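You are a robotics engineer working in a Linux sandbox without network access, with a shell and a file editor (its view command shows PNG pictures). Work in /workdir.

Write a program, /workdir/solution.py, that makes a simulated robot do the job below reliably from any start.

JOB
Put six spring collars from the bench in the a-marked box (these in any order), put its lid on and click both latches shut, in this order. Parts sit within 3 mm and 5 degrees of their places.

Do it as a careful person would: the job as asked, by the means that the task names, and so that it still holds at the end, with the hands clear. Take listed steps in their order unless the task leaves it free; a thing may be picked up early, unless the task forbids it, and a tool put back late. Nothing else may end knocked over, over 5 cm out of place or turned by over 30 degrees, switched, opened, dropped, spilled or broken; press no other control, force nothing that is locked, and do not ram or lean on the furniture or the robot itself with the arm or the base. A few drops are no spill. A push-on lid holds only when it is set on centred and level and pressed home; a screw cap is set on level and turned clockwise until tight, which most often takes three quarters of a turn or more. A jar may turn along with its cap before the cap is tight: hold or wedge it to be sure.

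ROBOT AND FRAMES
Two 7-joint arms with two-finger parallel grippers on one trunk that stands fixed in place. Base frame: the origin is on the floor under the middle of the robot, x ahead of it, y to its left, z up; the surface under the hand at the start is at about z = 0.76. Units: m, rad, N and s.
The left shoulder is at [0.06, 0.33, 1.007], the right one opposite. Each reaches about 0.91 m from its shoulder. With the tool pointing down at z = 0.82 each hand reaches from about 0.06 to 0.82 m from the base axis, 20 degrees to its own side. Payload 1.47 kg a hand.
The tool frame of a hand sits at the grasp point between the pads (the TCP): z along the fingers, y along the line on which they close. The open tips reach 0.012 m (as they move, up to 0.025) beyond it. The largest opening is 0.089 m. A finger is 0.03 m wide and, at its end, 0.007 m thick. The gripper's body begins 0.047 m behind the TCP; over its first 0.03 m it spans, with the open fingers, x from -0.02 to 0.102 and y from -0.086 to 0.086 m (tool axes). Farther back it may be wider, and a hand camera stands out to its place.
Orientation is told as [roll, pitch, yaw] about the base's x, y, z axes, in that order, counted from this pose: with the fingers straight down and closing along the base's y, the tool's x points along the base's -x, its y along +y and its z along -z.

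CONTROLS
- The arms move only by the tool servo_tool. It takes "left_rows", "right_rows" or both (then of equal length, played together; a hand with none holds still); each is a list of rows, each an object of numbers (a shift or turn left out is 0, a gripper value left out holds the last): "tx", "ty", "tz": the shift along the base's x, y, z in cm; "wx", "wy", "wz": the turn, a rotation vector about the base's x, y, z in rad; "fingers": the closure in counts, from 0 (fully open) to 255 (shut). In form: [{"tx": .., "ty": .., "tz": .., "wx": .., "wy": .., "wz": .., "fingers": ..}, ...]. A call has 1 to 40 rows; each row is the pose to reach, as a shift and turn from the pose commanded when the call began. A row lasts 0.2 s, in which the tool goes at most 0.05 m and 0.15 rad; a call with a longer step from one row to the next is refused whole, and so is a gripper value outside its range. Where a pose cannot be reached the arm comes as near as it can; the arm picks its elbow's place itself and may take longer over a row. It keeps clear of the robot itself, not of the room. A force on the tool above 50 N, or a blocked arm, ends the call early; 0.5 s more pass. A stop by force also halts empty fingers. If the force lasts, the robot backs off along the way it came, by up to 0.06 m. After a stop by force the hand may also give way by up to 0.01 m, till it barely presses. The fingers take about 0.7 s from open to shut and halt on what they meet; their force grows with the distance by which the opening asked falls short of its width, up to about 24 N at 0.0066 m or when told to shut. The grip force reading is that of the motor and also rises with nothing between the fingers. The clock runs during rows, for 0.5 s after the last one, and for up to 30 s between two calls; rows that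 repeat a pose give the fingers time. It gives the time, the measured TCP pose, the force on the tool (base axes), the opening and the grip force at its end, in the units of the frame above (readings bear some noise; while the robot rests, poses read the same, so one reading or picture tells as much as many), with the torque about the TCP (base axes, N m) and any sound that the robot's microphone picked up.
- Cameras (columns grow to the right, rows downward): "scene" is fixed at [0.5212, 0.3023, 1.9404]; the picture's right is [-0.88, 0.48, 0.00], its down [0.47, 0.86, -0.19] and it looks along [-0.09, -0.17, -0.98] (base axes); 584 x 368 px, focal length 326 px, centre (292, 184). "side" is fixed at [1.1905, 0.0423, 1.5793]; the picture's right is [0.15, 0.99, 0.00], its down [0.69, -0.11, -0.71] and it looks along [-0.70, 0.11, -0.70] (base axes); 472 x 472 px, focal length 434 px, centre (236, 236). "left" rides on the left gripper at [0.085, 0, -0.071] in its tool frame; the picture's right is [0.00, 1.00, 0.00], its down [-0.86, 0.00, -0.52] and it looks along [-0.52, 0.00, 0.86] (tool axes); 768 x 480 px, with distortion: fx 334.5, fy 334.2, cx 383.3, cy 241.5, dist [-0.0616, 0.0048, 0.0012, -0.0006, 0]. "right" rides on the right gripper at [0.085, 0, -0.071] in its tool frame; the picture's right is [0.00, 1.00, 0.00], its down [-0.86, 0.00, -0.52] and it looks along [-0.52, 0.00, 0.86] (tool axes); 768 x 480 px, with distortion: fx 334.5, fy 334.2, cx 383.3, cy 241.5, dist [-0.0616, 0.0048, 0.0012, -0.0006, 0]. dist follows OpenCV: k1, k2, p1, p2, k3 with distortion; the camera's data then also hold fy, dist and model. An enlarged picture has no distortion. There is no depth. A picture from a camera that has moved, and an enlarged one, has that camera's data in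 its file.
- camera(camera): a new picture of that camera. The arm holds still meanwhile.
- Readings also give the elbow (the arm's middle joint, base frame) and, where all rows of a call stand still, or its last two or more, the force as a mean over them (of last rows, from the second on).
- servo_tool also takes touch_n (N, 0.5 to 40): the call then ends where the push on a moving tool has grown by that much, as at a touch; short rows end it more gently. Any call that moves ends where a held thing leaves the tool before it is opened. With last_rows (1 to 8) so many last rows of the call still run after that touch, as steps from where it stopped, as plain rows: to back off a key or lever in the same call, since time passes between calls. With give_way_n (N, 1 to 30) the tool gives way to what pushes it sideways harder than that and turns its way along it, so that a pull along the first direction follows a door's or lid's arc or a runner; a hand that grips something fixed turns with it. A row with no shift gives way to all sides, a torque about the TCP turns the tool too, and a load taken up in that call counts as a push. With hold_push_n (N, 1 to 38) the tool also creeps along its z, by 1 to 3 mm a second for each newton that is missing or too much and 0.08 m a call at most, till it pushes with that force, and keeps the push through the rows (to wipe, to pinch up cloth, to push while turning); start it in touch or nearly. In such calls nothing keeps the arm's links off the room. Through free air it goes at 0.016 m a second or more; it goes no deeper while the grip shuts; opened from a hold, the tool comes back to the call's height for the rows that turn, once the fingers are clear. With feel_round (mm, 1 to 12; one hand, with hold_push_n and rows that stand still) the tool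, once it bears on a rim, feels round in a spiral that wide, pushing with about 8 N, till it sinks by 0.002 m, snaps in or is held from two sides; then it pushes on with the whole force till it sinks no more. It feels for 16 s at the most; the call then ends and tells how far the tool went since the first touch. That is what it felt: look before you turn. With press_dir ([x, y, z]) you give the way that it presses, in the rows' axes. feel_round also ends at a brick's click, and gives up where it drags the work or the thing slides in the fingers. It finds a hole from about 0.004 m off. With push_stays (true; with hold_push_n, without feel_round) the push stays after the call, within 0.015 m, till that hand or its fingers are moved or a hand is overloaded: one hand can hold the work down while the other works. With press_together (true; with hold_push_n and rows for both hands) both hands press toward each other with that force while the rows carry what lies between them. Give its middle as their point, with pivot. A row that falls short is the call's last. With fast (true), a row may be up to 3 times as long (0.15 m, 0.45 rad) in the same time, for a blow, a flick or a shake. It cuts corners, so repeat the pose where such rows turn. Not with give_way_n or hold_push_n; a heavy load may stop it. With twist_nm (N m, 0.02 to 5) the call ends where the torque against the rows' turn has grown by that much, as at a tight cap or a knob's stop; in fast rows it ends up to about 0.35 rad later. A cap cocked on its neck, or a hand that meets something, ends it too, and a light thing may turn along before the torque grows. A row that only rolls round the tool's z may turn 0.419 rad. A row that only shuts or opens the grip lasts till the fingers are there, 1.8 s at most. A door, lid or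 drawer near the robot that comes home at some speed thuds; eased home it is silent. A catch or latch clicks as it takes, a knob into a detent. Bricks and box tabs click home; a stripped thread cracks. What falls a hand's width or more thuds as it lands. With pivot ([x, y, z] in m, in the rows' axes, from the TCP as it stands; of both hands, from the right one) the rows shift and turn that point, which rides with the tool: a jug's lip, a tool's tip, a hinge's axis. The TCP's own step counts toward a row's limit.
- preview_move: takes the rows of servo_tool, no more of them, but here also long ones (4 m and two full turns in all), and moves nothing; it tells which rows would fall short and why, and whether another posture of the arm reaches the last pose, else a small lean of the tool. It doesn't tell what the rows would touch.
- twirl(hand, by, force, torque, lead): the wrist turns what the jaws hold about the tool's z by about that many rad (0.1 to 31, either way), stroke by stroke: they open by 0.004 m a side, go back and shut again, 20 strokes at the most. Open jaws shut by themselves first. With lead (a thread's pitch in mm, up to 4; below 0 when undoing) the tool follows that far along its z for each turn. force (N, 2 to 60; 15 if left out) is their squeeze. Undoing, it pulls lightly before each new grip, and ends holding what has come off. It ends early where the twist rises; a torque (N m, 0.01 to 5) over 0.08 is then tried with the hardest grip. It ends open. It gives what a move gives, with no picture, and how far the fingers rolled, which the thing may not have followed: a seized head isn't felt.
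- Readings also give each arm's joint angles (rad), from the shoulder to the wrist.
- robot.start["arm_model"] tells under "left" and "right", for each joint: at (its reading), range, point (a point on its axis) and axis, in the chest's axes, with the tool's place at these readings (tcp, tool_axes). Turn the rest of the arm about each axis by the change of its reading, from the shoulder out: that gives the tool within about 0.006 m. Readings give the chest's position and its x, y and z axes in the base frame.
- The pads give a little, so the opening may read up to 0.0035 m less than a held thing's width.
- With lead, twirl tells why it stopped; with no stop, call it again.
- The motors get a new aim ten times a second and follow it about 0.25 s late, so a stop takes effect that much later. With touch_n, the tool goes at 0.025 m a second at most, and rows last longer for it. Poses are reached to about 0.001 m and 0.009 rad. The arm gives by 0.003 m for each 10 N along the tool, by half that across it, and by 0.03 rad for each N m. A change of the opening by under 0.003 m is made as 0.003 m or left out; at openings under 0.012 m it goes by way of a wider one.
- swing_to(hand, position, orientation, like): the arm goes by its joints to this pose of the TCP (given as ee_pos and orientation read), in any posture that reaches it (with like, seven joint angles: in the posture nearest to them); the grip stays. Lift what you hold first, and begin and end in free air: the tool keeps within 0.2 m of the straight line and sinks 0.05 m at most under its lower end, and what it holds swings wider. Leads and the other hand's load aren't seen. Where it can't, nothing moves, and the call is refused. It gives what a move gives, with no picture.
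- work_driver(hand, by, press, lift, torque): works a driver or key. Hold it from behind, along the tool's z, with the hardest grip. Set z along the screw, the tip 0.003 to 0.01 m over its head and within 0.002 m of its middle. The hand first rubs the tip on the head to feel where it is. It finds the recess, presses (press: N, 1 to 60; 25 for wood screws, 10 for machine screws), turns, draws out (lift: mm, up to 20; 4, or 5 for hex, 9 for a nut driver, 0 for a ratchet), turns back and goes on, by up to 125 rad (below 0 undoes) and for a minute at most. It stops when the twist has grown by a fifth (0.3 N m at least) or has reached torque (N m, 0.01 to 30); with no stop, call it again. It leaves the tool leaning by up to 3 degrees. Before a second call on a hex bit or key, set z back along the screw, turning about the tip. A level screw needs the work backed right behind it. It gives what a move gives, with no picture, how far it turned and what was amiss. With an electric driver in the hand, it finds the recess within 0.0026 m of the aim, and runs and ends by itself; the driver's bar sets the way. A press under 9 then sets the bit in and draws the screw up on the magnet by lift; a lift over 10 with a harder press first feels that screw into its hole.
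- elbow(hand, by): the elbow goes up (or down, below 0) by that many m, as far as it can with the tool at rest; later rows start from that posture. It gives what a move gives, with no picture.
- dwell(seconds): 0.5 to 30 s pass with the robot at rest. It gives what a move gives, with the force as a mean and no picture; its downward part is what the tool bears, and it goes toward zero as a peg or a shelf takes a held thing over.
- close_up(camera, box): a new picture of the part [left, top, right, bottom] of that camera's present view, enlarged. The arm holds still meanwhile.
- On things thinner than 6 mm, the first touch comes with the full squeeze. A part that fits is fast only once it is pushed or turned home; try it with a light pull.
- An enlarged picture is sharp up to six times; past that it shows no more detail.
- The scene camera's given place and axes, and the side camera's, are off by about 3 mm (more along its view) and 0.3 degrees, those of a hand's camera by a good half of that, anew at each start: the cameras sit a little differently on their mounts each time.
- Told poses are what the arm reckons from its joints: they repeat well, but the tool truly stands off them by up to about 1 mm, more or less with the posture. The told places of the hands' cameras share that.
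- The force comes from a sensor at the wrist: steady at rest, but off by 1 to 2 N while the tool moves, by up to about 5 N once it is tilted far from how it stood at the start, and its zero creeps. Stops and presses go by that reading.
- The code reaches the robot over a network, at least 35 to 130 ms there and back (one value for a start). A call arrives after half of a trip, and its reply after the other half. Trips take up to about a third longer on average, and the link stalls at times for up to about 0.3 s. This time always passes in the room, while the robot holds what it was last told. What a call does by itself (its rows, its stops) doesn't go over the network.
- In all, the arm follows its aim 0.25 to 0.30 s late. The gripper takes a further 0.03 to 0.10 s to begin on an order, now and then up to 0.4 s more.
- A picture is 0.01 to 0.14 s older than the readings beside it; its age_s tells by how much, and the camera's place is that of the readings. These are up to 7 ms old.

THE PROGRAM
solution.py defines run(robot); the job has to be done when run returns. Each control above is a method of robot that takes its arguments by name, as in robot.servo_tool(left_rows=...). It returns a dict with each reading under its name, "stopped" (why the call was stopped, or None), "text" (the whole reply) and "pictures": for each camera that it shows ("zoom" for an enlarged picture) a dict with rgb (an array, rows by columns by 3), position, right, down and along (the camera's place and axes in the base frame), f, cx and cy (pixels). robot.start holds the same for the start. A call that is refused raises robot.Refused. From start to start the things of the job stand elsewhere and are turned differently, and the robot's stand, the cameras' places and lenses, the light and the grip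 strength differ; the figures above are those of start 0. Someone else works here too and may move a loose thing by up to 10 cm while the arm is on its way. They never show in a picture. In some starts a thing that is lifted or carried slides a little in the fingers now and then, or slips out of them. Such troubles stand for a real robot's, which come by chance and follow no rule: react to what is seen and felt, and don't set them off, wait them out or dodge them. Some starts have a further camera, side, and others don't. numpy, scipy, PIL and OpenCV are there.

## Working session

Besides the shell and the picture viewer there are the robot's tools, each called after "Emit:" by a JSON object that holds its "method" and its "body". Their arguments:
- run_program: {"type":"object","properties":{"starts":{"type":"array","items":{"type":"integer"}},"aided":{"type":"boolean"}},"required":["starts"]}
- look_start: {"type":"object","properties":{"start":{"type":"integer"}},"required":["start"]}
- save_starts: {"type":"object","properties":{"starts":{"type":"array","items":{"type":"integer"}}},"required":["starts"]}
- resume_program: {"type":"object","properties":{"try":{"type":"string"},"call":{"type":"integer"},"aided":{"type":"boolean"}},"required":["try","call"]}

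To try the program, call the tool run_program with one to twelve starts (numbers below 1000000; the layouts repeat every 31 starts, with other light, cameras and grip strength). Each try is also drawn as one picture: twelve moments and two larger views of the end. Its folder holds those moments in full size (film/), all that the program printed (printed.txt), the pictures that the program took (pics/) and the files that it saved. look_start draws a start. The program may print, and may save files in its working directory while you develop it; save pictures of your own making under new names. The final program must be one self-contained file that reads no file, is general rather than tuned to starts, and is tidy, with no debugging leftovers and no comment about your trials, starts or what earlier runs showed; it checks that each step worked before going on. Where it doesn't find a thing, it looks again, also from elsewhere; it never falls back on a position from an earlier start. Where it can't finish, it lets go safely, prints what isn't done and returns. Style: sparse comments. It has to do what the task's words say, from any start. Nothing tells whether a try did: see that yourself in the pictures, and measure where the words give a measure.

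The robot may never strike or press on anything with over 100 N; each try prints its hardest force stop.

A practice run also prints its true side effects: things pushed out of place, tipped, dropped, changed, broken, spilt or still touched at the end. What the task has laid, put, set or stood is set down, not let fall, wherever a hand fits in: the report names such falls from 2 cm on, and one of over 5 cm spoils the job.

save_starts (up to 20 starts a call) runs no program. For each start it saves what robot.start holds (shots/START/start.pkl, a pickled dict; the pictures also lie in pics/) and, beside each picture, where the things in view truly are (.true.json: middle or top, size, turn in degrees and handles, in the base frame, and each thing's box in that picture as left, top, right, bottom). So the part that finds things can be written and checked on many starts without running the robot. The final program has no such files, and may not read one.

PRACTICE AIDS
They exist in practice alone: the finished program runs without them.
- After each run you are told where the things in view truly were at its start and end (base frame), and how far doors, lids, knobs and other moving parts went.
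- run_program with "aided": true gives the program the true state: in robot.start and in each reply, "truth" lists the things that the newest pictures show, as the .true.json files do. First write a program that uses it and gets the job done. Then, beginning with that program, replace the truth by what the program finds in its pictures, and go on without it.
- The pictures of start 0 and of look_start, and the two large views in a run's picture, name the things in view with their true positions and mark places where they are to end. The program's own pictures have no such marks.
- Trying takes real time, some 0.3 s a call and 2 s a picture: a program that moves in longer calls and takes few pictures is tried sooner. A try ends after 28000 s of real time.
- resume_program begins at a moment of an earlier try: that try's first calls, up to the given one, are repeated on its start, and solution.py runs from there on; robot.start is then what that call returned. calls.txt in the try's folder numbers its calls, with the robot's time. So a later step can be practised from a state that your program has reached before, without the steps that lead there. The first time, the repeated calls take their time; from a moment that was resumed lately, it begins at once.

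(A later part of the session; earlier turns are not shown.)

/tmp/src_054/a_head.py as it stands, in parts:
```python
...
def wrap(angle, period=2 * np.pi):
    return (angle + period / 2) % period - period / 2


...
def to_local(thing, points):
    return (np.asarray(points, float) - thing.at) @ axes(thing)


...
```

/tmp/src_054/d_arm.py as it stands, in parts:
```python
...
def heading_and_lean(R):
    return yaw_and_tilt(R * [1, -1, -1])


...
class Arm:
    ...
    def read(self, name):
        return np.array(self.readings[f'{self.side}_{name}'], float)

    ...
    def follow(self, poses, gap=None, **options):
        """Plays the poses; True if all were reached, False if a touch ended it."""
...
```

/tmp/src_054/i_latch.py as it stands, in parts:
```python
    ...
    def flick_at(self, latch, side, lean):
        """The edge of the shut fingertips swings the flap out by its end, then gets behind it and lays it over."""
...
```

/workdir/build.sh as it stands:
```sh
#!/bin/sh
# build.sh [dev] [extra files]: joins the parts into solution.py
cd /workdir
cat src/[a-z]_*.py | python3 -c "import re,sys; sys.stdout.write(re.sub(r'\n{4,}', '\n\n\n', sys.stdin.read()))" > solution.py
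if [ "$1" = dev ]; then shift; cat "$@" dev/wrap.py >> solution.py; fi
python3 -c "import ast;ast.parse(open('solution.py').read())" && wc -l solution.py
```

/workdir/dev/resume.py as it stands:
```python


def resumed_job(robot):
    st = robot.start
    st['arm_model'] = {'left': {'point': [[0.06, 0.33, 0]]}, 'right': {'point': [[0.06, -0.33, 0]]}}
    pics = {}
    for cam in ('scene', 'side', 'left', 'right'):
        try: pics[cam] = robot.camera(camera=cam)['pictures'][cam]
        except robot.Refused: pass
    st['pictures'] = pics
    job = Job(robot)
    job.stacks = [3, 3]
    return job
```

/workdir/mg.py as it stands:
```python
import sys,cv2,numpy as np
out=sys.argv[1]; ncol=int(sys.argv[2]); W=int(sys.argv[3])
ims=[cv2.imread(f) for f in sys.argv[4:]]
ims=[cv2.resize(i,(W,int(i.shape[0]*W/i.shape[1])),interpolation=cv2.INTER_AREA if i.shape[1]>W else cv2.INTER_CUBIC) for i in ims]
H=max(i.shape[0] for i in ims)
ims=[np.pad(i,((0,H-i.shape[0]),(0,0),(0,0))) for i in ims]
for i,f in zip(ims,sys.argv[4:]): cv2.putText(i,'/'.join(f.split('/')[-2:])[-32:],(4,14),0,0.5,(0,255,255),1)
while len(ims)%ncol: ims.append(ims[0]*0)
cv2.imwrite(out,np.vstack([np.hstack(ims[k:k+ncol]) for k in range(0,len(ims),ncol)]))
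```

Emit:
{"method": "resume_program", "body": {"try": "054_start155", "call": 177, "aided": true}}

```text
start 155: the program ran to its end; ended at 301 s after 1 calls; force stops 0; side effects: none; picture: runs/055_start155/film.png
truly, at the start (base frame, m): spring collar middle [0.412, -0.054, 0.771], turned -7.0 degrees; A-marked box top [0.504, 0.268, 0.763], turned -149.0 degrees; spring collar middle [0.557, -0.04, 0.771], turned 0.0 degrees; spring collar middle [0.41, 0.04, 0.771], turned 0.0 degrees; spring collar middle [0.613, -0.191, 0.771], turned -7.0 degrees; spring collar middle [0.69, 0.028, 0.771], turned -92.0 degrees; spring collar middle [0.441, -0.172, 0.771], turned -12.0 degrees; A-marked box middle [0.504, 0.268, 0.848], turned -149.0 degrees; A-marked box lid middle [0.511, 0.579, 0.768], turned -166.0 degrees; A-marked box rear latch middle [0.384, 0.195, 0.911], turned to 165.0 degrees (shut 0.0, open 165.0); grey latch tongue middle [0.376, 0.19, 0.904], turned to 0.0 degrees (shut 0.0, open 20.0); collar grip middle [0.391, -0.066, 0.775], turned to -0.0 degrees (shut 0.0, open 40.0); collar grip middle [0.419, -0.181, 0.775], turned to -0.0 degrees (shut 0.0, open 40.0); collar grip middle [0.39, 0.026, 0.775], turned to -0.0 degrees (shut 0.0, open 40.0); collar grip middle [0.538, -0.054, 0.775], turned to -0.0 degrees (shut 0.0, open 40.0); collar grip middle [0.592, -0.202, 0.775], turned to -0.0 degrees (shut 0.0, open 40.0)
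truly, at the end (base frame, m): spring collar middle [0.46, 0.23, 0.774], turned 33.0 degrees; spring collar middle [0.536, 0.296, 0.774], turned -147.0 degrees; spring collar middle [0.465, 0.237, 0.795], turned 33.0 degrees; spring collar middle [0.535, 0.299, 0.795], turned -146.0 degrees; spring collar middle [0.467, 0.238, 0.816], turned 40.0 degrees; spring collar middle [0.536, 0.297, 0.816], turned -147.0 degrees; A-marked box middle [0.499, 0.264, 0.848], turned -150.0 degrees; A-marked box lid middle [0.5, 0.264, 0.933], turned -149.0 degrees; grey strap end middle [0.465, 0.244, 0.937], turned to 0.0 degrees (shut 0.0, open 33.0); A-marked box lid handle middle [0.5, 0.264, 0.937], slid to -0.0 (shut 0.0, open 0.022); grey strap end middle [0.535, 0.285, 0.937], turned to 0.0 degrees (shut 0.0, open 33.0); A-marked box rear latch middle [0.378, 0.193, 0.911], turned to 165.0 degrees (shut 0.0, open 165.0); grey latch tongue middle [0.37, 0.188, 0.904], turned to 0.0 degrees (shut 0.0, open 20.0); A-marked box front latch middle [0.62, 0.336, 0.911], turned to 165.0 degrees (shut 0.0, open 165.0); grey latch tongue middle [0.629, 0.341, 0.904], turned to 0.0 degrees (shut 0.0, open 20.0); collar grip middle [0.461, 0.215, 0.82], turned to -0.0 degrees (shut 0.0, open 40.0)
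truly, parts that move: A-marked box rear latch turns from 0 (shut) to 165 (open) degrees: 165 at the start, 165 to 165 on the way, 165 at the end; grey latch tongue turns from 0 (shut) to 20 (open) degrees: 0 at the start, 0 to 0 on the way, 0 at the end; collar grip turns from 0 (shut) to 40 (open) degrees: -0 at the start, -0 to -0 on the way, -0 at the end; collar grip turns from 0 (shut) to 40 (open) degrees: -0 at the start, -0 to -0 on the way, -0 at the end; collar grip turns from 0 (shut) to 40 (open) degrees: -0 at the start, -0 to -0 on the way, -0 at the end; collar grip turns from 0 (shut) to 40 (open) degrees: -0 at the start, -0 to -0 on the way, -0 at the end; collar grip turns from 0 (shut) to 40 (open) degrees: -0 at the start, -0 to -0 on the way, -0 at the end; grey latch tongue turns from 0 (shut) to 20 (open) degrees: 0 at the start, 0 to 0 on the way, 0 at the end
taken
{'name': 'A-marked box', 'centre': [0.499, 0.264, 0.848], 'size': [0.283, 0.196, 0.177], 'yaw': -150.0, 'tilt': 0, 'foot_top_z': [0.76, 0.937]}
{'name': 'A-marked box lid', 'centre': [0.5, 0.264, 0.933], 'size': [0.278, 0.203, 0.016], 'yaw': -149.0, 'tilt': 0, 'foot_top_z': [0.925, 0.941]}
{'name': 'grey strap end', 'centre': [0.465, 0.244, 0.937], 'moves': 'turns', 'axis': [0.51, -0.86, 0.0], 'pivot': [0.482, 0.254, 0.937], 'now': 0.0, 'shut_open': [0.0, 33.0]}
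{'name': 'A-marked box lid handle', 'centre': [0.5, 0.264, 0.937], 'handles': [[0.5, 0.264, 0.937]], 'moves': 'slides', 'axis': [0.0, 0.0, 1.0], 'now': -0.0, 'shut_open': [0.0, 0.022]}
{'name': 'grey strap end', 'centre': [0.535, 0.285, 0.937], 'moves': 'turns', 'axis': [-0.51, 0.86, 0.0], 'pivot': [0.518, 0.275, 0.937], 'now': 0.0, 'shut_open': [0.0, 33.0]}
{'name': 'A-marked box rear latch', 'centre': [0.378, 0.193, 0.911], 'handles': [[0.379, 0.194, 0.901]], 'moves': 'turns', 'axis': [0.51, -0.86, 0.0], 'pivot': [0.38, 0.194, 0.922], 'now': 165.0, 'shut_open': [0.0, 165.0]}
{'name': 'grey latch tongue', 'centre': [0.37, 0.188, 0.904], 'moves': 'turns', 'axis': [0.51, -0.86, 0.0], 'pivot': [0.374, 0.191, 0.902], 'now': 0.0, 'shut_open': [0.0, 20.0]}
{'name': 'A-marked box front latch', 'centre': [0.62, 0.336, 0.911], 'handles': [[0.62, 0.335, 0.901]], 'moves': 'turns', 'axis': [-0.51, 0.86, 0.0], 'pivot': [0.618, 0.335, 0.922], 'now': 165.0, 'shut_open': [0.0, 165.0]}
{'name': 'grey latch tongue', 'centre': [0.629, 0.341, 0.904], 'moves': 'turns', 'axis': [-0.51, 0.86, 0.0], 'pivot': [0.624, 0.338, 0.902], 'now': 0.0, 'shut_open': [0.0, 20.0]}
```

```bash
cd /workdir; cat > solution.py <<'EOF'
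def run(robot):
    r = robot.start
    print(r['text'][:500])
    print(r['left_ee_pos'], r['left_contact_force'])
    robot.camera(camera='left')
    r = robot.camera(camera='scene')
    for t in r['truth']:
        if 'box' in t['name'] or 'strap' in t['name'] or 'latch' in t['name']:
            print(t['name'], t['centre'], t.get('now'), t.get('tilt'), t.get('yaw'))
EOF
```

```text
(no output)
```

Emit:
{"method": "resume_program", "body": {"try": "054_start155", "call": 187, "aided": true}}

```text
start 155: the program ran to its end; ended at 321 s after 2 calls; force stops 0; side effects: box latch is still touched; box latch tongue is still touched; picture: runs/056_start155/film.png
truly, at the start (base frame, m): spring collar middle [0.412, -0.054, 0.771], turned -7.0 degrees; A-marked box top [0.504, 0.268, 0.763], turned -149.0 degrees; spring collar middle [0.557, -0.04, 0.771], turned 0.0 degrees; spring collar middle [0.41, 0.04, 0.771], turned 0.0 degrees; spring collar middle [0.613, -0.191, 0.771], turned -7.0 degrees; spring collar middle [0.69, 0.028, 0.771], turned -92.0 degrees; spring collar middle [0.441, -0.172, 0.771], turned -12.0 degrees; A-marked box middle [0.504, 0.268, 0.848], turned -149.0 degrees; A-marked box lid middle [0.511, 0.579, 0.768], turned -166.0 degrees; A-marked box rear latch middle [0.384, 0.195, 0.911], turned to 165.0 degrees (shut 0.0, open 165.0); grey latch tongue middle [0.376, 0.19, 0.904], turned to 0.0 degrees (shut 0.0, open 20.0); collar grip middle [0.391, -0.066, 0.775], turned to -0.0 degrees (shut 0.0, open 40.0); collar grip middle [0.419, -0.181, 0.775], turned to -0.0 degrees (shut 0.0, open 40.0); collar grip middle [0.39, 0.026, 0.775], turned to -0.0 degrees (shut 0.0, open 40.0); collar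 grip middle [0.538, -0.054, 0.775], turned to -0.0 degrees (shut 0.0, open 40.0); collar grip middle [0.592, -0.202, 0.775], turned to -0.0 degrees (shut 0.0, open 40.0)
truly, at the end (base frame, m): spring collar middle [0.462, 0.231, 0.774], turned 34.0 degrees; spring collar middle [0.535, 0.296, 0.774], turned -147.0 degrees; spring collar middle [0.535, 0.299, 0.795], turned -146.0 degrees; spring collar middle [0.47, 0.241, 0.815], turned 40.0 degrees; A-marked box middle [0.499, 0.265, 0.848], turned -150.0 degrees; A-marked box lid middle [0.505, 0.266, 0.939], turned -150.0 degrees; grey latch tongue middle [0.368, 0.187, 0.938], turned to -0.0 degrees (shut 0.0, open 20.0); A-marked box rear latch middle [0.372, 0.189, 0.927], turned to 59.7 degrees (shut 0.0, open 165.0); grey strap end middle [0.47, 0.246, 0.945], turned to 0.0 degrees (shut 0.0, open 33.0); collar grip middle [0.464, 0.218, 0.82], turned to -0.0 degrees (shut 0.0, open 40.0); collar grip middle [0.459, 0.216, 0.799], turned to -0.0 degrees (shut 0.0, open 40.0); A-marked box lid handle middle [0.505, 0.266, 0.943], slid to -0.0 (shut 0.0, open 0.022); collar grip middle [0.454, 0.209, 0.778], turned to -0.0 degrees (shut 0.0, open 40.0); grey strap end middle [0.54, 0.287, 0.941], turned to 0.0 degrees (shut 0.0, open 33.0); collar grip middle [0.544, 0.322, 0.799], turned to -0.0 degrees (shut 0.0, open 40.0); collar grip middle [0.544, 0.319, 0.778], turned to -0.0 degrees (shut 0.0, open 40.0)
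truly, parts that move: A-marked box rear latch turns from 0 (shut) to 165 (open) degrees: 165 at the start, 59.7 to 165 on the way, 59.7 at the end; grey latch tongue turns from 0 (shut) to 20 (open) degrees: 0 at the start, 0 to 0 on the way, -0 at the end; collar grip turns from 0 (shut) to 40 (open) degrees: -0 at the start, -0 to -0 on the way, -0 at the end; collar grip turns from 0 (shut) to 40 (open) degrees: -0 at the start, -0 to -0 on the way, -0 at the end; collar grip turns from 0 (shut) to 40 (open) degrees: -0 at the start, -0 to -0 on the way, -0 at the end; collar grip turns from 0 (shut) to 40 (open) degrees: -0 at the start, -0 to -0 on the way, -0 at the end; collar grip turns from 0 (shut) to 40 (open) degrees: -0 at the start, -0 to -0 on the way, -0 at the end; grey strap end turns from 0 (shut) to 33 (open) degrees: 0 at the start, 0 to 0 on the way, 0 at the end
time: 320.5
left_ee_pos: [0.3533, 0.1476, 0.9322]
left_orientation: [0.015, 1.049, -2.075]
left_contact_force: [-2.7, -2.4, 1.4]
left_ft_torque: [-0.01, 0.0, 0.05]
left_finger_gap: 0.0
left_grip_force: 20.3
left_joint angles: [-0.049, 0.091, 1.166, 2.321, -0.86, 1.604, 2.564]
left_elbow: [0.1089, 0.2841, 1.297]
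right_ee_pos: [0.3, -0.5601, 1.1493]
right_orientation: [0.002, -0.005, 1.032]
right_contact_force: [0.8, 0.4, 1.1]
right_ft_torque: [-0.06, 0.11, -0.01]
right_finger_gap: 0.0228
right_gr
[0.3533, 0.1476, 0.9322] [-2.7, -2.4, 1.4]
A-marked box [0.499, 0.265, 0.848] None 0 -150.0
A-marked box lid [0.505, 0.266, 0.939] None 3 -150.0
grey latch tongue [0.368, 0.187, 0.938] 0.0 None None
A-marked box rear latch [0.372, 0.189, 0.927] 59.7 None None
grey strap end [0.47, 0.246, 0.945] 0.0 None None
A-marked box lid handle [0.505, 0.266, 0.943] -0.0 None None
grey strap end [0.54, 0.287, 0.941] 0.0 None None
```

Emit:
{"method": "resume_program", "body": {"try": "054_start155", "call": 189, "aided": true}}

```text
start 155: the program ran to its end; ended at 326 s after 2 calls; force stops 0; side effects: box latch is still touched; picture: runs/057_start155/film.png
truly, at the start (base frame, m): spring collar middle [0.412, -0.054, 0.771], turned -7.0 degrees; A-marked box top [0.504, 0.268, 0.763], turned -149.0 degrees; spring collar middle [0.557, -0.04, 0.771], turned 0.0 degrees; spring collar middle [0.41, 0.04, 0.771], turned 0.0 degrees; spring collar middle [0.613, -0.191, 0.771], turned -7.0 degrees; spring collar middle [0.69, 0.028, 0.771], turned -92.0 degrees; spring collar middle [0.441, -0.172, 0.771], turned -12.0 degrees; A-marked box middle [0.504, 0.268, 0.848], turned -149.0 degrees; A-marked box lid middle [0.511, 0.579, 0.768], turned -166.0 degrees; A-marked box rear latch middle [0.384, 0.195, 0.911], turned to 165.0 degrees (shut 0.0, open 165.0); grey latch tongue middle [0.376, 0.19, 0.904], turned to 0.0 degrees (shut 0.0, open 20.0); collar grip middle [0.391, -0.066, 0.775], turned to -0.0 degrees (shut 0.0, open 40.0); collar grip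 middle [0.419, -0.181, 0.775], turned to -0.0 degrees (shut 0.0, open 40.0); collar grip middle [0.39, 0.026, 0.775], turned to -0.0 degrees (shut 0.0, open 40.0); collar grip middle [0.538, -0.054, 0.775], turned to -0.0 degrees (shut 0.0, open 40.0); collar grip middle [0.592, -0.202, 0.775], turned to -0.0 degrees (shut 0.0, open 40.0)
truly, at the end (base frame, m): spring collar middle [0.471, 0.241, 0.816], turned 40.0 degrees; A-marked box middle [0.5, 0.265, 0.849], turned -149.0 degrees; A-marked box lid middle [0.506, 0.267, 0.94], turned -150.0 degrees; A-marked box rear latch middle [0.378, 0.193, 0.934], turned to 10.5 degrees (shut 0.0, open 165.0); grey latch tongue middle [0.383, 0.196, 0.944], turned to -0.0 degrees (shut 0.0, open 20.0); grey strap end middle [0.471, 0.246, 0.945], turned to 0.0 degrees (shut 0.0, open 33.0); collar grip middle [0.465, 0.218, 0.82], turned to -0.0 degrees (shut 0.0, open 40.0); A-marked box lid handle middle [0.506, 0.267, 0.943], slid to -0.0 (shut 0.0, open 0.022); collar grip middle [0.454, 0.208, 0.779], turned to -0.0 degrees (shut 0.0, open 40.0); grey strap end middle [0.541, 0.287, 0.941], turned to 0.0 degrees (shut 0.0, open 33.0); A-marked box front latch middle [0.621, 0.336, 0.911], turned to 165.0 degrees (shut 0.0, open 165.0); grey latch tongue middle [0.629, 0.341, 0.904], turned to 0.0 degrees (shut 0.0, open 20.0)
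truly, parts that move: A-marked box rear latch turns from 0 (shut) to 165 (open) degrees: 165 at the start, 10.5 to 165 on the way, 10.5 at the end; grey latch tongue turns from 0 (shut) to 20 (open) degrees: 0 at the start, 0 to 0 on the way, 0 at the end; collar grip turns from 0 (shut) to 40 (open) degrees: -0 at the start, -0 to -0 on the way, -0 at the end; collar grip turns from 0 (shut) to 40 (open) degrees: -0 at the start, -0 to -0 on the way, -0 at the end; collar grip turns from 0 (shut) to 40 (open) degrees: -0 at the start, -0 to -0 on the way, -0 at the end; collar grip turns from 0 (shut) to 40 (open) degrees: -0 at the start, -0 to -0 on the way, -0 at the end; collar grip turns from 0 (shut) to 40 (open) degrees: -0 at the start, -0 to -0 on the way, -0 at the end; grey latch tongue turns from 0 (shut) to 20 (open) degrees: -0 at the start, -0 to -0 on the way, -0 at the end
time: 325.9
left_ee_pos: [0.3668, 0.1549, 0.9362]
left_orientation: [-0.004, 1.051, -2.089]
left_contact_force: [-3.4, -2.3, -0.7]
left_ft_torque: [-0.02, 0.01, 0.01]
left_finger_gap: 0.0
left_grip_force: 20.3
left_joint angles: [-0.094, 0.084, 1.171, 2.316, -0.881, 1.592, 2.527]
left_elbow: [0.1089, 0.2861, 1.297]
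right_ee_pos: [0.3, -0.5601, 1.1493]
right_orientation: [0.002, -0.005, 1.032]
right_contact_force: [0.4, 0.2, 0.7]
right_ft_torque: [-0.02, 0.05, -0.01]
right_finger_gap: 0.0228
righ
[0.3668, 0.1549, 0.9362] [-3.4, -2.3, -0.7]
A-marked box [0.5, 0.265, 0.849] None 0 -149.0
A-marked box lid [0.506, 0.267, 0.94] None 3 -150.0
A-marked box rear latch [0.378, 0.193, 0.934] 10.5 None None
grey latch tongue [0.383, 0.196, 0.944] -0.0 None None
grey strap end [0.471, 0.246, 0.945] 0.0 None None
A-marked box lid handle [0.506, 0.267, 0.943] -0.0 None None
grey strap end [0.541, 0.287, 0.941] 0.0 None None
A-marked box front latch [0.621, 0.336, 0.911] 165.0 None None
grey latch tongue [0.629, 0.341, 0.904] 0.0 None None
```

```bash
cd /workdir; cat > solution.py <<'EOF'
def run(robot):
    r = robot.start
    print(r['text'][:300])
    print(r['left_ee_pos'], r['left_contact_force'])
    robot.camera(camera='left')
    robot.close_up(camera='left', box=[240, 100, 560, 340])
    robot.camera(camera='side')
EOF
ls runs/056_start155/pics runs/057_start155/pics; python mg.py /tmp/m1.png 2 768 runs/054_start155/pics/217_left.png runs/056_start155/pics/*1_left.png runs/057_start155/pics/*1_left.png runs/054_start155/pics/234_left.png
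```

```text
runs/056_start155/pics:
224_left.json
224_left.png
225_scene.json
225_scene.png

runs/057_start155/pics:
227_left.json
227_left.png
228_scene.json
228_scene.png[ WARN:0@0.019] global loadsave.cpp:275 findDecoder imread_('runs/056_start155/pics/*1_left.png'): can't open/read file: check file path/integrity
[ WARN:0@0.019] global loadsave.cpp:275 findDecoder imread_('runs/057_start155/pics/*1_left.png'): can't open/read file: check file path/integrity
Traceback (most recent call last):
  File "/workdir/mg.py", line 4, in <module>
    ims=[cv2.resize(i,(W,int(i.shape[0]*W/i.shape[1])),interpolation=cv2.INTER_AREA if i.shape[1]>W else cv2.INTER_CUBIC) for i in ims]
                             ^^^^^^^
AttributeError: 'NoneType' object has no attribute 'shape'
```

View /tmp/m1.png

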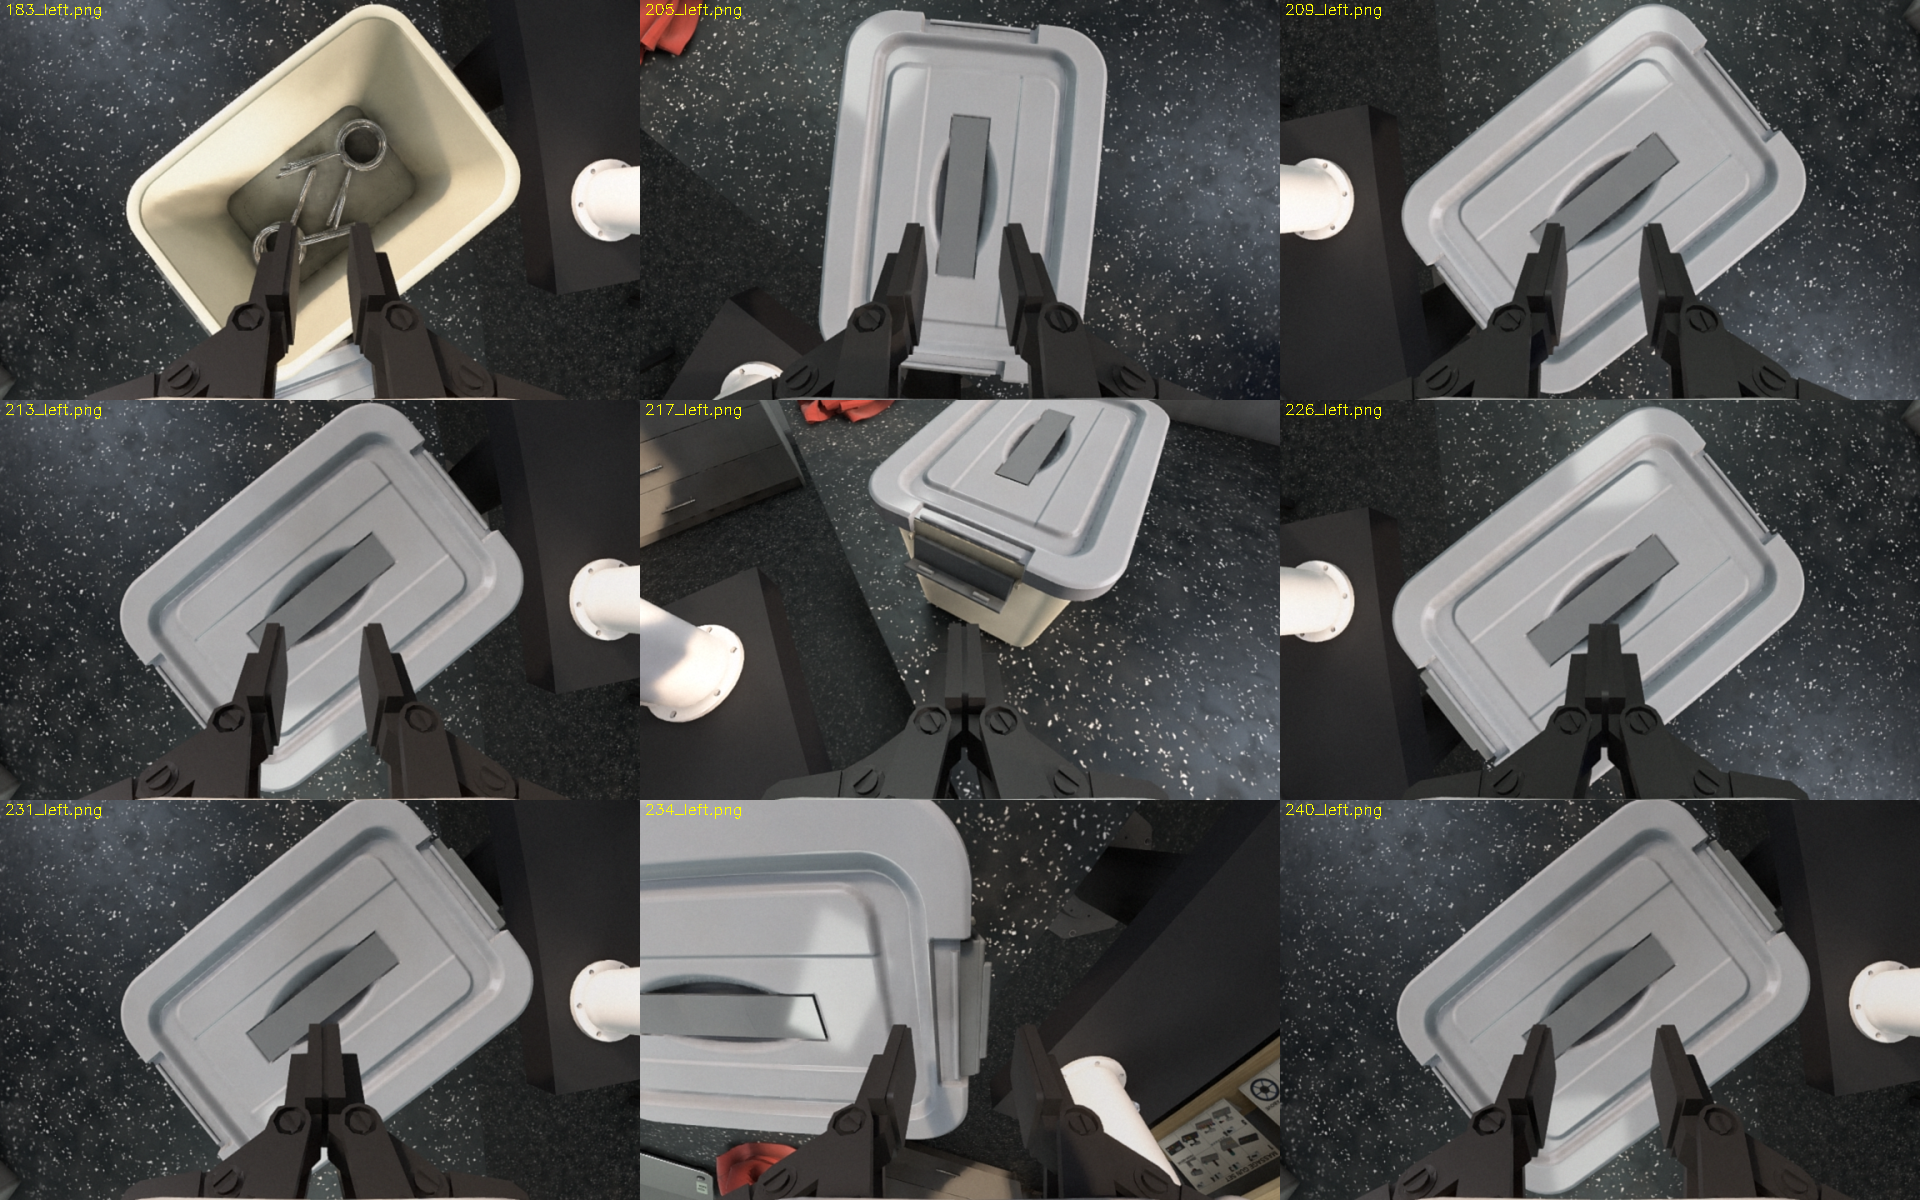

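```bash
cd /workdir; python - <<'EOF'
import cv2, numpy as np
fs=['runs/054_start155/pics/217_left.png','runs/056_start155/pics/224_left.png','runs/057_start155/pics/227_left.png']
ims=[cv2.resize(cv2.imread(f)[60:330,220:560],None,fx=1.6,fy=1.6,interpolation=cv2.INTER_CUBIC) for f in fs]
cv2.imwrite('/tmp/m2.png',np.hstack(ims))
EOF
```

```text
(no output)
```

View /tmp/m2.png

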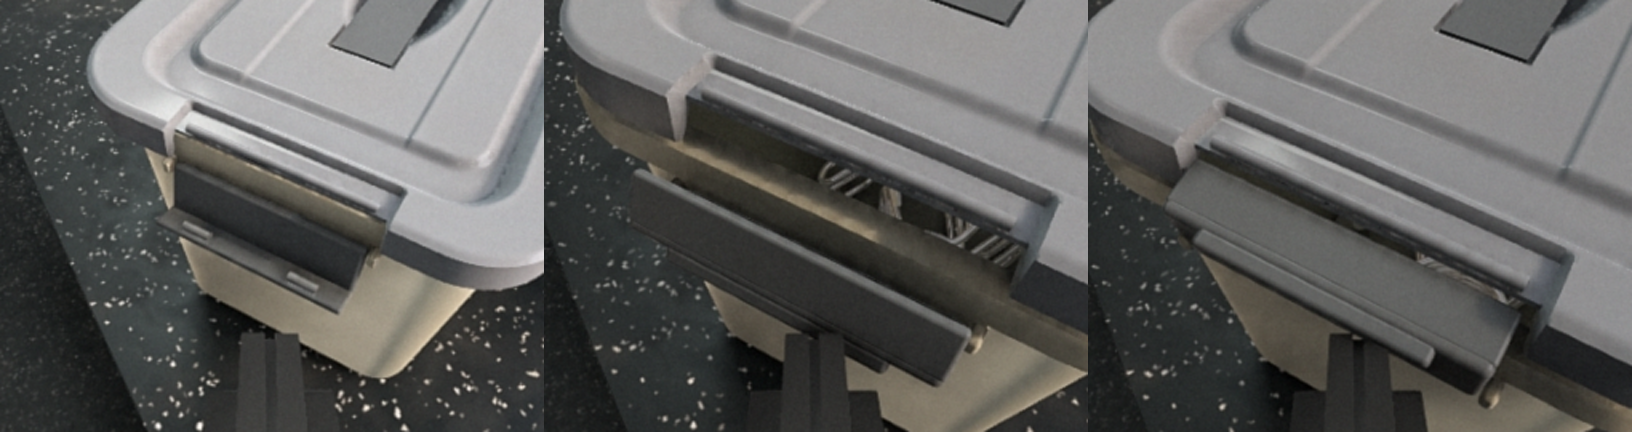

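```bash
cd /workdir; cat > dev/r_swing.py <<'EOF'


def run(robot):
    job = resumed_job(robot); arm = job.working = job.left
    tr = lambda r: {t['name']: t for t in r['truth']}
    T = tr(robot.camera(camera='scene'))
    L = T['A-marked box rear latch']
    true = Thing(np.array(L['pivot']), deg(-149.5), 1)
    here = arm.pose
    side = deg(30)
    yaw = wrap(heading_and_lean(here.R)[0] - np.pi - side)
    f0 = job.flick_at(Thing(np.zeros(3), yaw, 1), side, deg(60))
    latch = Thing(here.p - f0.way_in[-1].p, yaw, 1)
    print('latch est', latch.at.round(4), np.degrees(yaw), 'true', true.at, 'err local', to_local(true, latch.at).round(4))
    f = job.flick_at(latch, side, deg(60))
    for pose in f.swing:
        arm.follow([pose], touch_n=10)
        T = tr(robot.camera(camera='left')); T.update(tr(robot.camera(camera='scene')))
        edge = arm.pose.p + arm.pose.R @ [0.015, 0.007, 0.0242]
        print(to_local(true, edge).round(4), arm.read('contact_force'), [(T[n]['centre'], T[n].get('now', T[n].get('tilt'))) for n in ('A-marked box', 'A-marked box lid', 'A-marked box rear latch') if n in T])
EOF
./build.sh; cat dev/resume.py dev/r_swing.py >> solution.py
```

```text
1495 solution.py
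```

Emit:
{"method": "resume_program", "body": {"try": "054_start155", "call": 186, "aided": true}}

```text
start 155: the program ran to its end; ended at 330 s after 41 calls; force stops 0; side effects: box latch is still touched; picture: runs/058_start155/film.png
truly, at the start (base frame, m): spring collar middle [0.412, -0.054, 0.771], turned -7.0 degrees; A-marked box top [0.504, 0.268, 0.763], turned -149.0 degrees; spring collar middle [0.557, -0.04, 0.771], turned 0.0 degrees; spring collar middle [0.41, 0.04, 0.771], turned 0.0 degrees; spring collar middle [0.613, -0.191, 0.771], turned -7.0 degrees; spring collar middle [0.69, 0.028, 0.771], turned -92.0 degrees; spring collar middle [0.441, -0.172, 0.771], turned -12.0 degrees; A-marked box middle [0.504, 0.268, 0.848], turned -149.0 degrees; A-marked box lid middle [0.511, 0.579, 0.768], turned -166.0 degrees; A-marked box rear latch middle [0.384, 0.195, 0.911], turned to 165.0 degrees (shut 0.0, open 165.0); grey latch tongue middle [0.376, 0.19, 0.904], turned to 0.0 degrees (shut 0.0, open 20.0); collar grip middle [0.391, -0.066, 0.775], turned to -0.0 degrees (shut 0.0, open 40.0); collar grip middle [0.419, -0.181, 0.775], turned to -0.0 degrees (shut 0.0, open 40.0); collar grip middle [0.39, 0.026, 0.775], turned to -0.0 degrees (shut 0.0, open 40.0); collar grip middle [0.538, -0.054, 0.775], turned to -0.0 degrees (shut 0.0, open 40.0); collar grip middle [0.592, -0.202, 0.775], turned to -0.0 degrees (shut 0.0, open 40.0)
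truly, at the end (base frame, m): A-marked box middle [0.502, 0.266, 0.848], turned -149.0 degrees; A-marked box lid middle [0.503, 0.266, 0.933], turned -149.0 degrees; grey latch tongue middle [0.372, 0.189, 0.94], turned to -0.0 degrees (shut 0.0, open 20.0); A-marked box rear latch middle [0.375, 0.191, 0.928], turned to 53.0 degrees (shut 0.0, open 165.0); grey strap end middle [0.468, 0.245, 0.937], turned to 0.0 degrees (shut 0.0, open 33.0); A-marked box lid handle middle [0.503, 0.266, 0.937], slid to -0.0 (shut 0.0, open 0.022); grey strap end middle [0.537, 0.287, 0.937], turned to 0.0 degrees (shut 0.0, open 33.0); A-marked box front latch middle [0.623, 0.337, 0.911], turned to 165.0 degrees (shut 0.0, open 165.0); grey latch tongue middle [0.631, 0.342, 0.904], turned to 0.0 degrees (shut 0.0, open 20.0)
truly, parts that move: A-marked box rear latch turns from 0 (shut) to 165 (open) degrees: 165 at the start, 53 to 165 on the way, 53 at the end; grey latch tongue turns from 0 (shut) to 20 (open) degrees: 0 at the start, 0 to 0 on the way, 0 at the end; collar grip turns from 0 (shut) to 40 (open) degrees: -0 at the start, -0 to -0 on the way, -0 at the end; collar grip turns from 0 (shut) to 40 (open) degrees: -0 at the start, -0 to -0 on the way, -0 at the end; collar grip turns from 0 (shut) to 40 (open) degrees: -0 at the start, -0 to -0 on the way, -0 at the end; collar grip turns from 0 (shut) to 40 (open) degrees: -0 at the start, -0 to -0 on the way, -0 at the end; collar grip turns from 0 (shut) to 40 (open) degrees: -0 at the start, -0 to -0 on the way, -0 at the end; grey strap end turns from 0 (shut) to 33 (open) degrees: 0 at the start, 0 to 0 on the way, 0 at the end
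latch est [0.3818 0.1946 0.9227] -149.32079162868308 true [0.38  0.194 0.922] err local [-0.0018  0.0004  0.0007]
[ 0.0029  0.0177 -0.0287] [ 0.2 -0.1  0.2] [([0.499, 0.264, 0.848], 0), ([0.5, 0.264, 0.933], 0), ([0.378, 0.193, 0.911], 165.0)]
[ 0.0047  0.018  -0.0242] [-2.2 -1.7 -2.2] [([0.499, 0.264, 0.849], 0), ([0.5, 0.264, 0.934], 0), ([0.377, 0.192, 0.912], 156.8)]
[ 0.0062  0.017  -0.018 ] [-0.6 -1.3 -3. ] [([0.5, 0.265, 0.85], 1), ([0.502, 0.266, 0.935], 1), ([0.376, 0.193, 0.916], 146.4)]
[ 0.0095  0.0182 -0.0151] [-1.4 -1.1 -3.2] [([0.501, 0.265, 0.85], 1), ([0.502, 0.266, 0.935], 1), ([0.376, 0.191, 0.918], 133.0)]
[ 0.0128  0.0177 -0.0125] [-1.5 -1.7 -2.3] [([0.5, 0.265, 0.85], 1), ([0.502, 0.266, 0.935], 1), ([0.374, 0.191, 0.919], 123.3)]
[ 0.0148  0.0179 -0.0104] [-1.4 -1.8 -2.3] [([0.5, 0.265, 0.85], 1), ([0.502, 0.266, 0.935], 1), ([0.373, 0.19, 0.92], 115.4)]
[ 0.0158  0.0175 -0.0065] [-2.6 -1.5 -1.7] [([0.501, 0.265, 0.85], 1), ([0.502, 0.266, 0.935], 1), ([0.373, 0.19, 0.922], 105.6)]
[ 0.0183  0.0183 -0.003 ] [-3.3 -1.8 -1. ] [([0.5, 0.265, 0.849], 0), ([0.502, 0.265, 0.934], 0), ([0.372, 0.189, 0.923], 91.1)]
[0.0182 0.0177 0.0004] [-4.4 -2.9 -0.4] [([0.501, 0.265, 0.849], 0), ([0.502, 0.266, 0.934], 0), ([0.372, 0.19, 0.925], 81.4)]
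[0.0173 0.0174 0.0041] [-4.  -2.8  0.8] [([0.501, 0.266, 0.848], 0), ([0.502, 0.266, 0.933], 0), ([0.373, 0.19, 0.926], 68.7)]
[0.0164 0.0181 0.0079] [-4.  -2.3  2.1] [([0.502, 0.266, 0.848], 0), ([0.502, 0.266, 0.933], 0), ([0.374, 0.19, 0.927], 59.7)]
[0.0154 0.0183 0.0099] [-3.4 -2.6  1.4] [([0.502, 0.266, 0.848], 0), ([0.503, 0.266, 0.933], 0), ([0.375, 0.191, 0.928], 53.0)]
```

```bash
cd /workdir; cat > dev/r_swing.py <<'EOF'


def run(robot):
    st = robot.start
    st['arm_model'] = {'left': {'point': [[0.06, 0.33, 0]]}, 'right': {'point': [[0.06, -0.33, 0]]}}
    arm = Arm(robot, dict(st), 'left')
    tr = lambda r: {t['name']: t for t in r['truth']}
    true = Thing(np.array([0.38, 0.194, 0.922]), deg(-149.5), 1)
    here = arm.pose
    side = deg(30)
    yaw = wrap(heading_and_lean(here.R)[0] - np.pi - side)
    f0 = Job.flick_at(None, Thing(np.zeros(3), yaw, 1), side, deg(60))
    latch = Thing(here.p - f0.way_in[-1].p, yaw, 1)
    f = Job.flick_at(None, latch, side, deg(60))
    for part in (f.swing[:CUT], f.swing[CUT:]):
        if not part: break
        arm.follow(part, touch_n=10)
        T = tr(robot.camera(camera='left')); T.update(tr(robot.camera(camera='scene')))
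        edge = arm.pose.p + arm.pose.R @ [0.015, 0.007, 0.0242]
        print(to_local(true, edge).round(4), arm.read('contact_force'), [(T[n]['centre'], T[n].get('now', T[n].get('tilt'))) for n in ('A-marked box', 'A-marked box lid', 'A-marked box rear latch') if n in T])
EOF
./build.sh; cat dev/r_swing.py >> solution.py; echo "CUT = 7" >> solution.py
```

```text
1495 solution.py
```

Emit:
{"method": "resume_program", "body": {"try": "054_start155", "call": 186, "aided": true}}

```text
start 155: the program ran to its end; ended at 321 s after 6 calls; force stops 0; side effects: box latch is still touched; picture: runs/059_start155/film.png
truly, at the start (base frame, m): spring collar middle [0.412, -0.054, 0.771], turned -7.0 degrees; A-marked box top [0.504, 0.268, 0.763], turned -149.0 degrees; spring collar middle [0.557, -0.04, 0.771], turned 0.0 degrees; spring collar middle [0.41, 0.04, 0.771], turned 0.0 degrees; spring collar middle [0.613, -0.191, 0.771], turned -7.0 degrees; spring collar middle [0.69, 0.028, 0.771], turned -92.0 degrees; spring collar middle [0.441, -0.172, 0.771], turned -12.0 degrees; A-marked box middle [0.504, 0.268, 0.848], turned -149.0 degrees; A-marked box lid middle [0.511, 0.579, 0.768], turned -166.0 degrees; A-marked box rear latch middle [0.384, 0.195, 0.911], turned to 165.0 degrees (shut 0.0, open 165.0); grey latch tongue middle [0.376, 0.19, 0.904], turned to 0.0 degrees (shut 0.0, open 20.0); collar grip middle [0.391, -0.066, 0.775], turned to -0.0 degrees (shut 0.0, open 40.0); collar grip middle [0.419, -0.181, 0.775], turned to -0.0 degrees (shut 0.0, open 40.0); collar grip middle [0.39, 0.026, 0.775], turned to -0.0 degrees (shut 0.0, open 40.0); collar grip middle [0.538, -0.054, 0.775], turned to -0.0 degrees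 (shut 0.0, open 40.0); collar grip middle [0.592, -0.202, 0.775], turned to -0.0 degrees (shut 0.0, open 40.0)
truly, at the end (base frame, m): A-marked box middle [0.5, 0.264, 0.848], turned -149.0 degrees; A-marked box lid middle [0.501, 0.264, 0.933], turned -149.0 degrees; grey latch tongue middle [0.372, 0.189, 0.941], turned to -0.0 degrees (shut 0.0, open 20.0); A-marked box rear latch middle [0.374, 0.19, 0.929], turned to 46.7 degrees (shut 0.0, open 165.0); grey strap end middle [0.466, 0.244, 0.937], turned to 0.0 degrees (shut 0.0, open 33.0); A-marked box lid handle middle [0.501, 0.264, 0.937], slid to -0.0 (shut 0.0, open 0.022); grey strap end middle [0.535, 0.285, 0.937], turned to 0.0 degrees (shut 0.0, open 33.0); A-marked box front latch middle [0.621, 0.336, 0.911], turned to 165.0 degrees (shut 0.0, open 165.0); grey latch tongue middle [0.629, 0.341, 0.904], turned to 0.0 degrees (shut 0.0, open 20.0)
truly, parts that move: A-marked box rear latch turns from 0 (shut) to 165 (open) degrees: 165 at the start, 46.7 to 165 on the way, 46.7 at the end; grey latch tongue turns from 0 (shut) to 20 (open) degrees: 0 at the start, 0 to 0 on the way, 0 at the end; collar grip turns from 0 (shut) to 40 (open) degrees: -0 at the start, -0 to -0 on the way, -0 at the end; collar grip turns from 0 (shut) to 40 (open) degrees: -0 at the start, -0 to -0 on the way, -0 at the end; collar grip turns from 0 (shut) to 40 (open) degrees: -0 at the start, -0 to -0 on the way, -0 at the end; collar grip turns from 0 (shut) to 40 (open) degrees: -0 at the start, -0 to -0 on the way, -0 at the end; collar grip turns from 0 (shut) to 40 (open) degrees: -0 at the start, -0 to -0 on the way, -0 at the end; grey latch tongue turns from 0 (shut) to 20 (open) degrees: 0 at the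 start, 0 to 0 on the way, 0 at the end
[ 0.0176  0.0178 -0.0067] [-2.5 -1.8 -1.2] [([0.5, 0.265, 0.849], 0), ([0.501, 0.265, 0.934], 0), ([0.372, 0.189, 0.921], 102.2)]
[0.0167 0.0185 0.012 ] [-4.2 -2.6  2.4] [([0.5, 0.264, 0.848], 0), ([0.501, 0.264, 0.933], 0), ([0.374, 0.19, 0.929], 46.7)]
```

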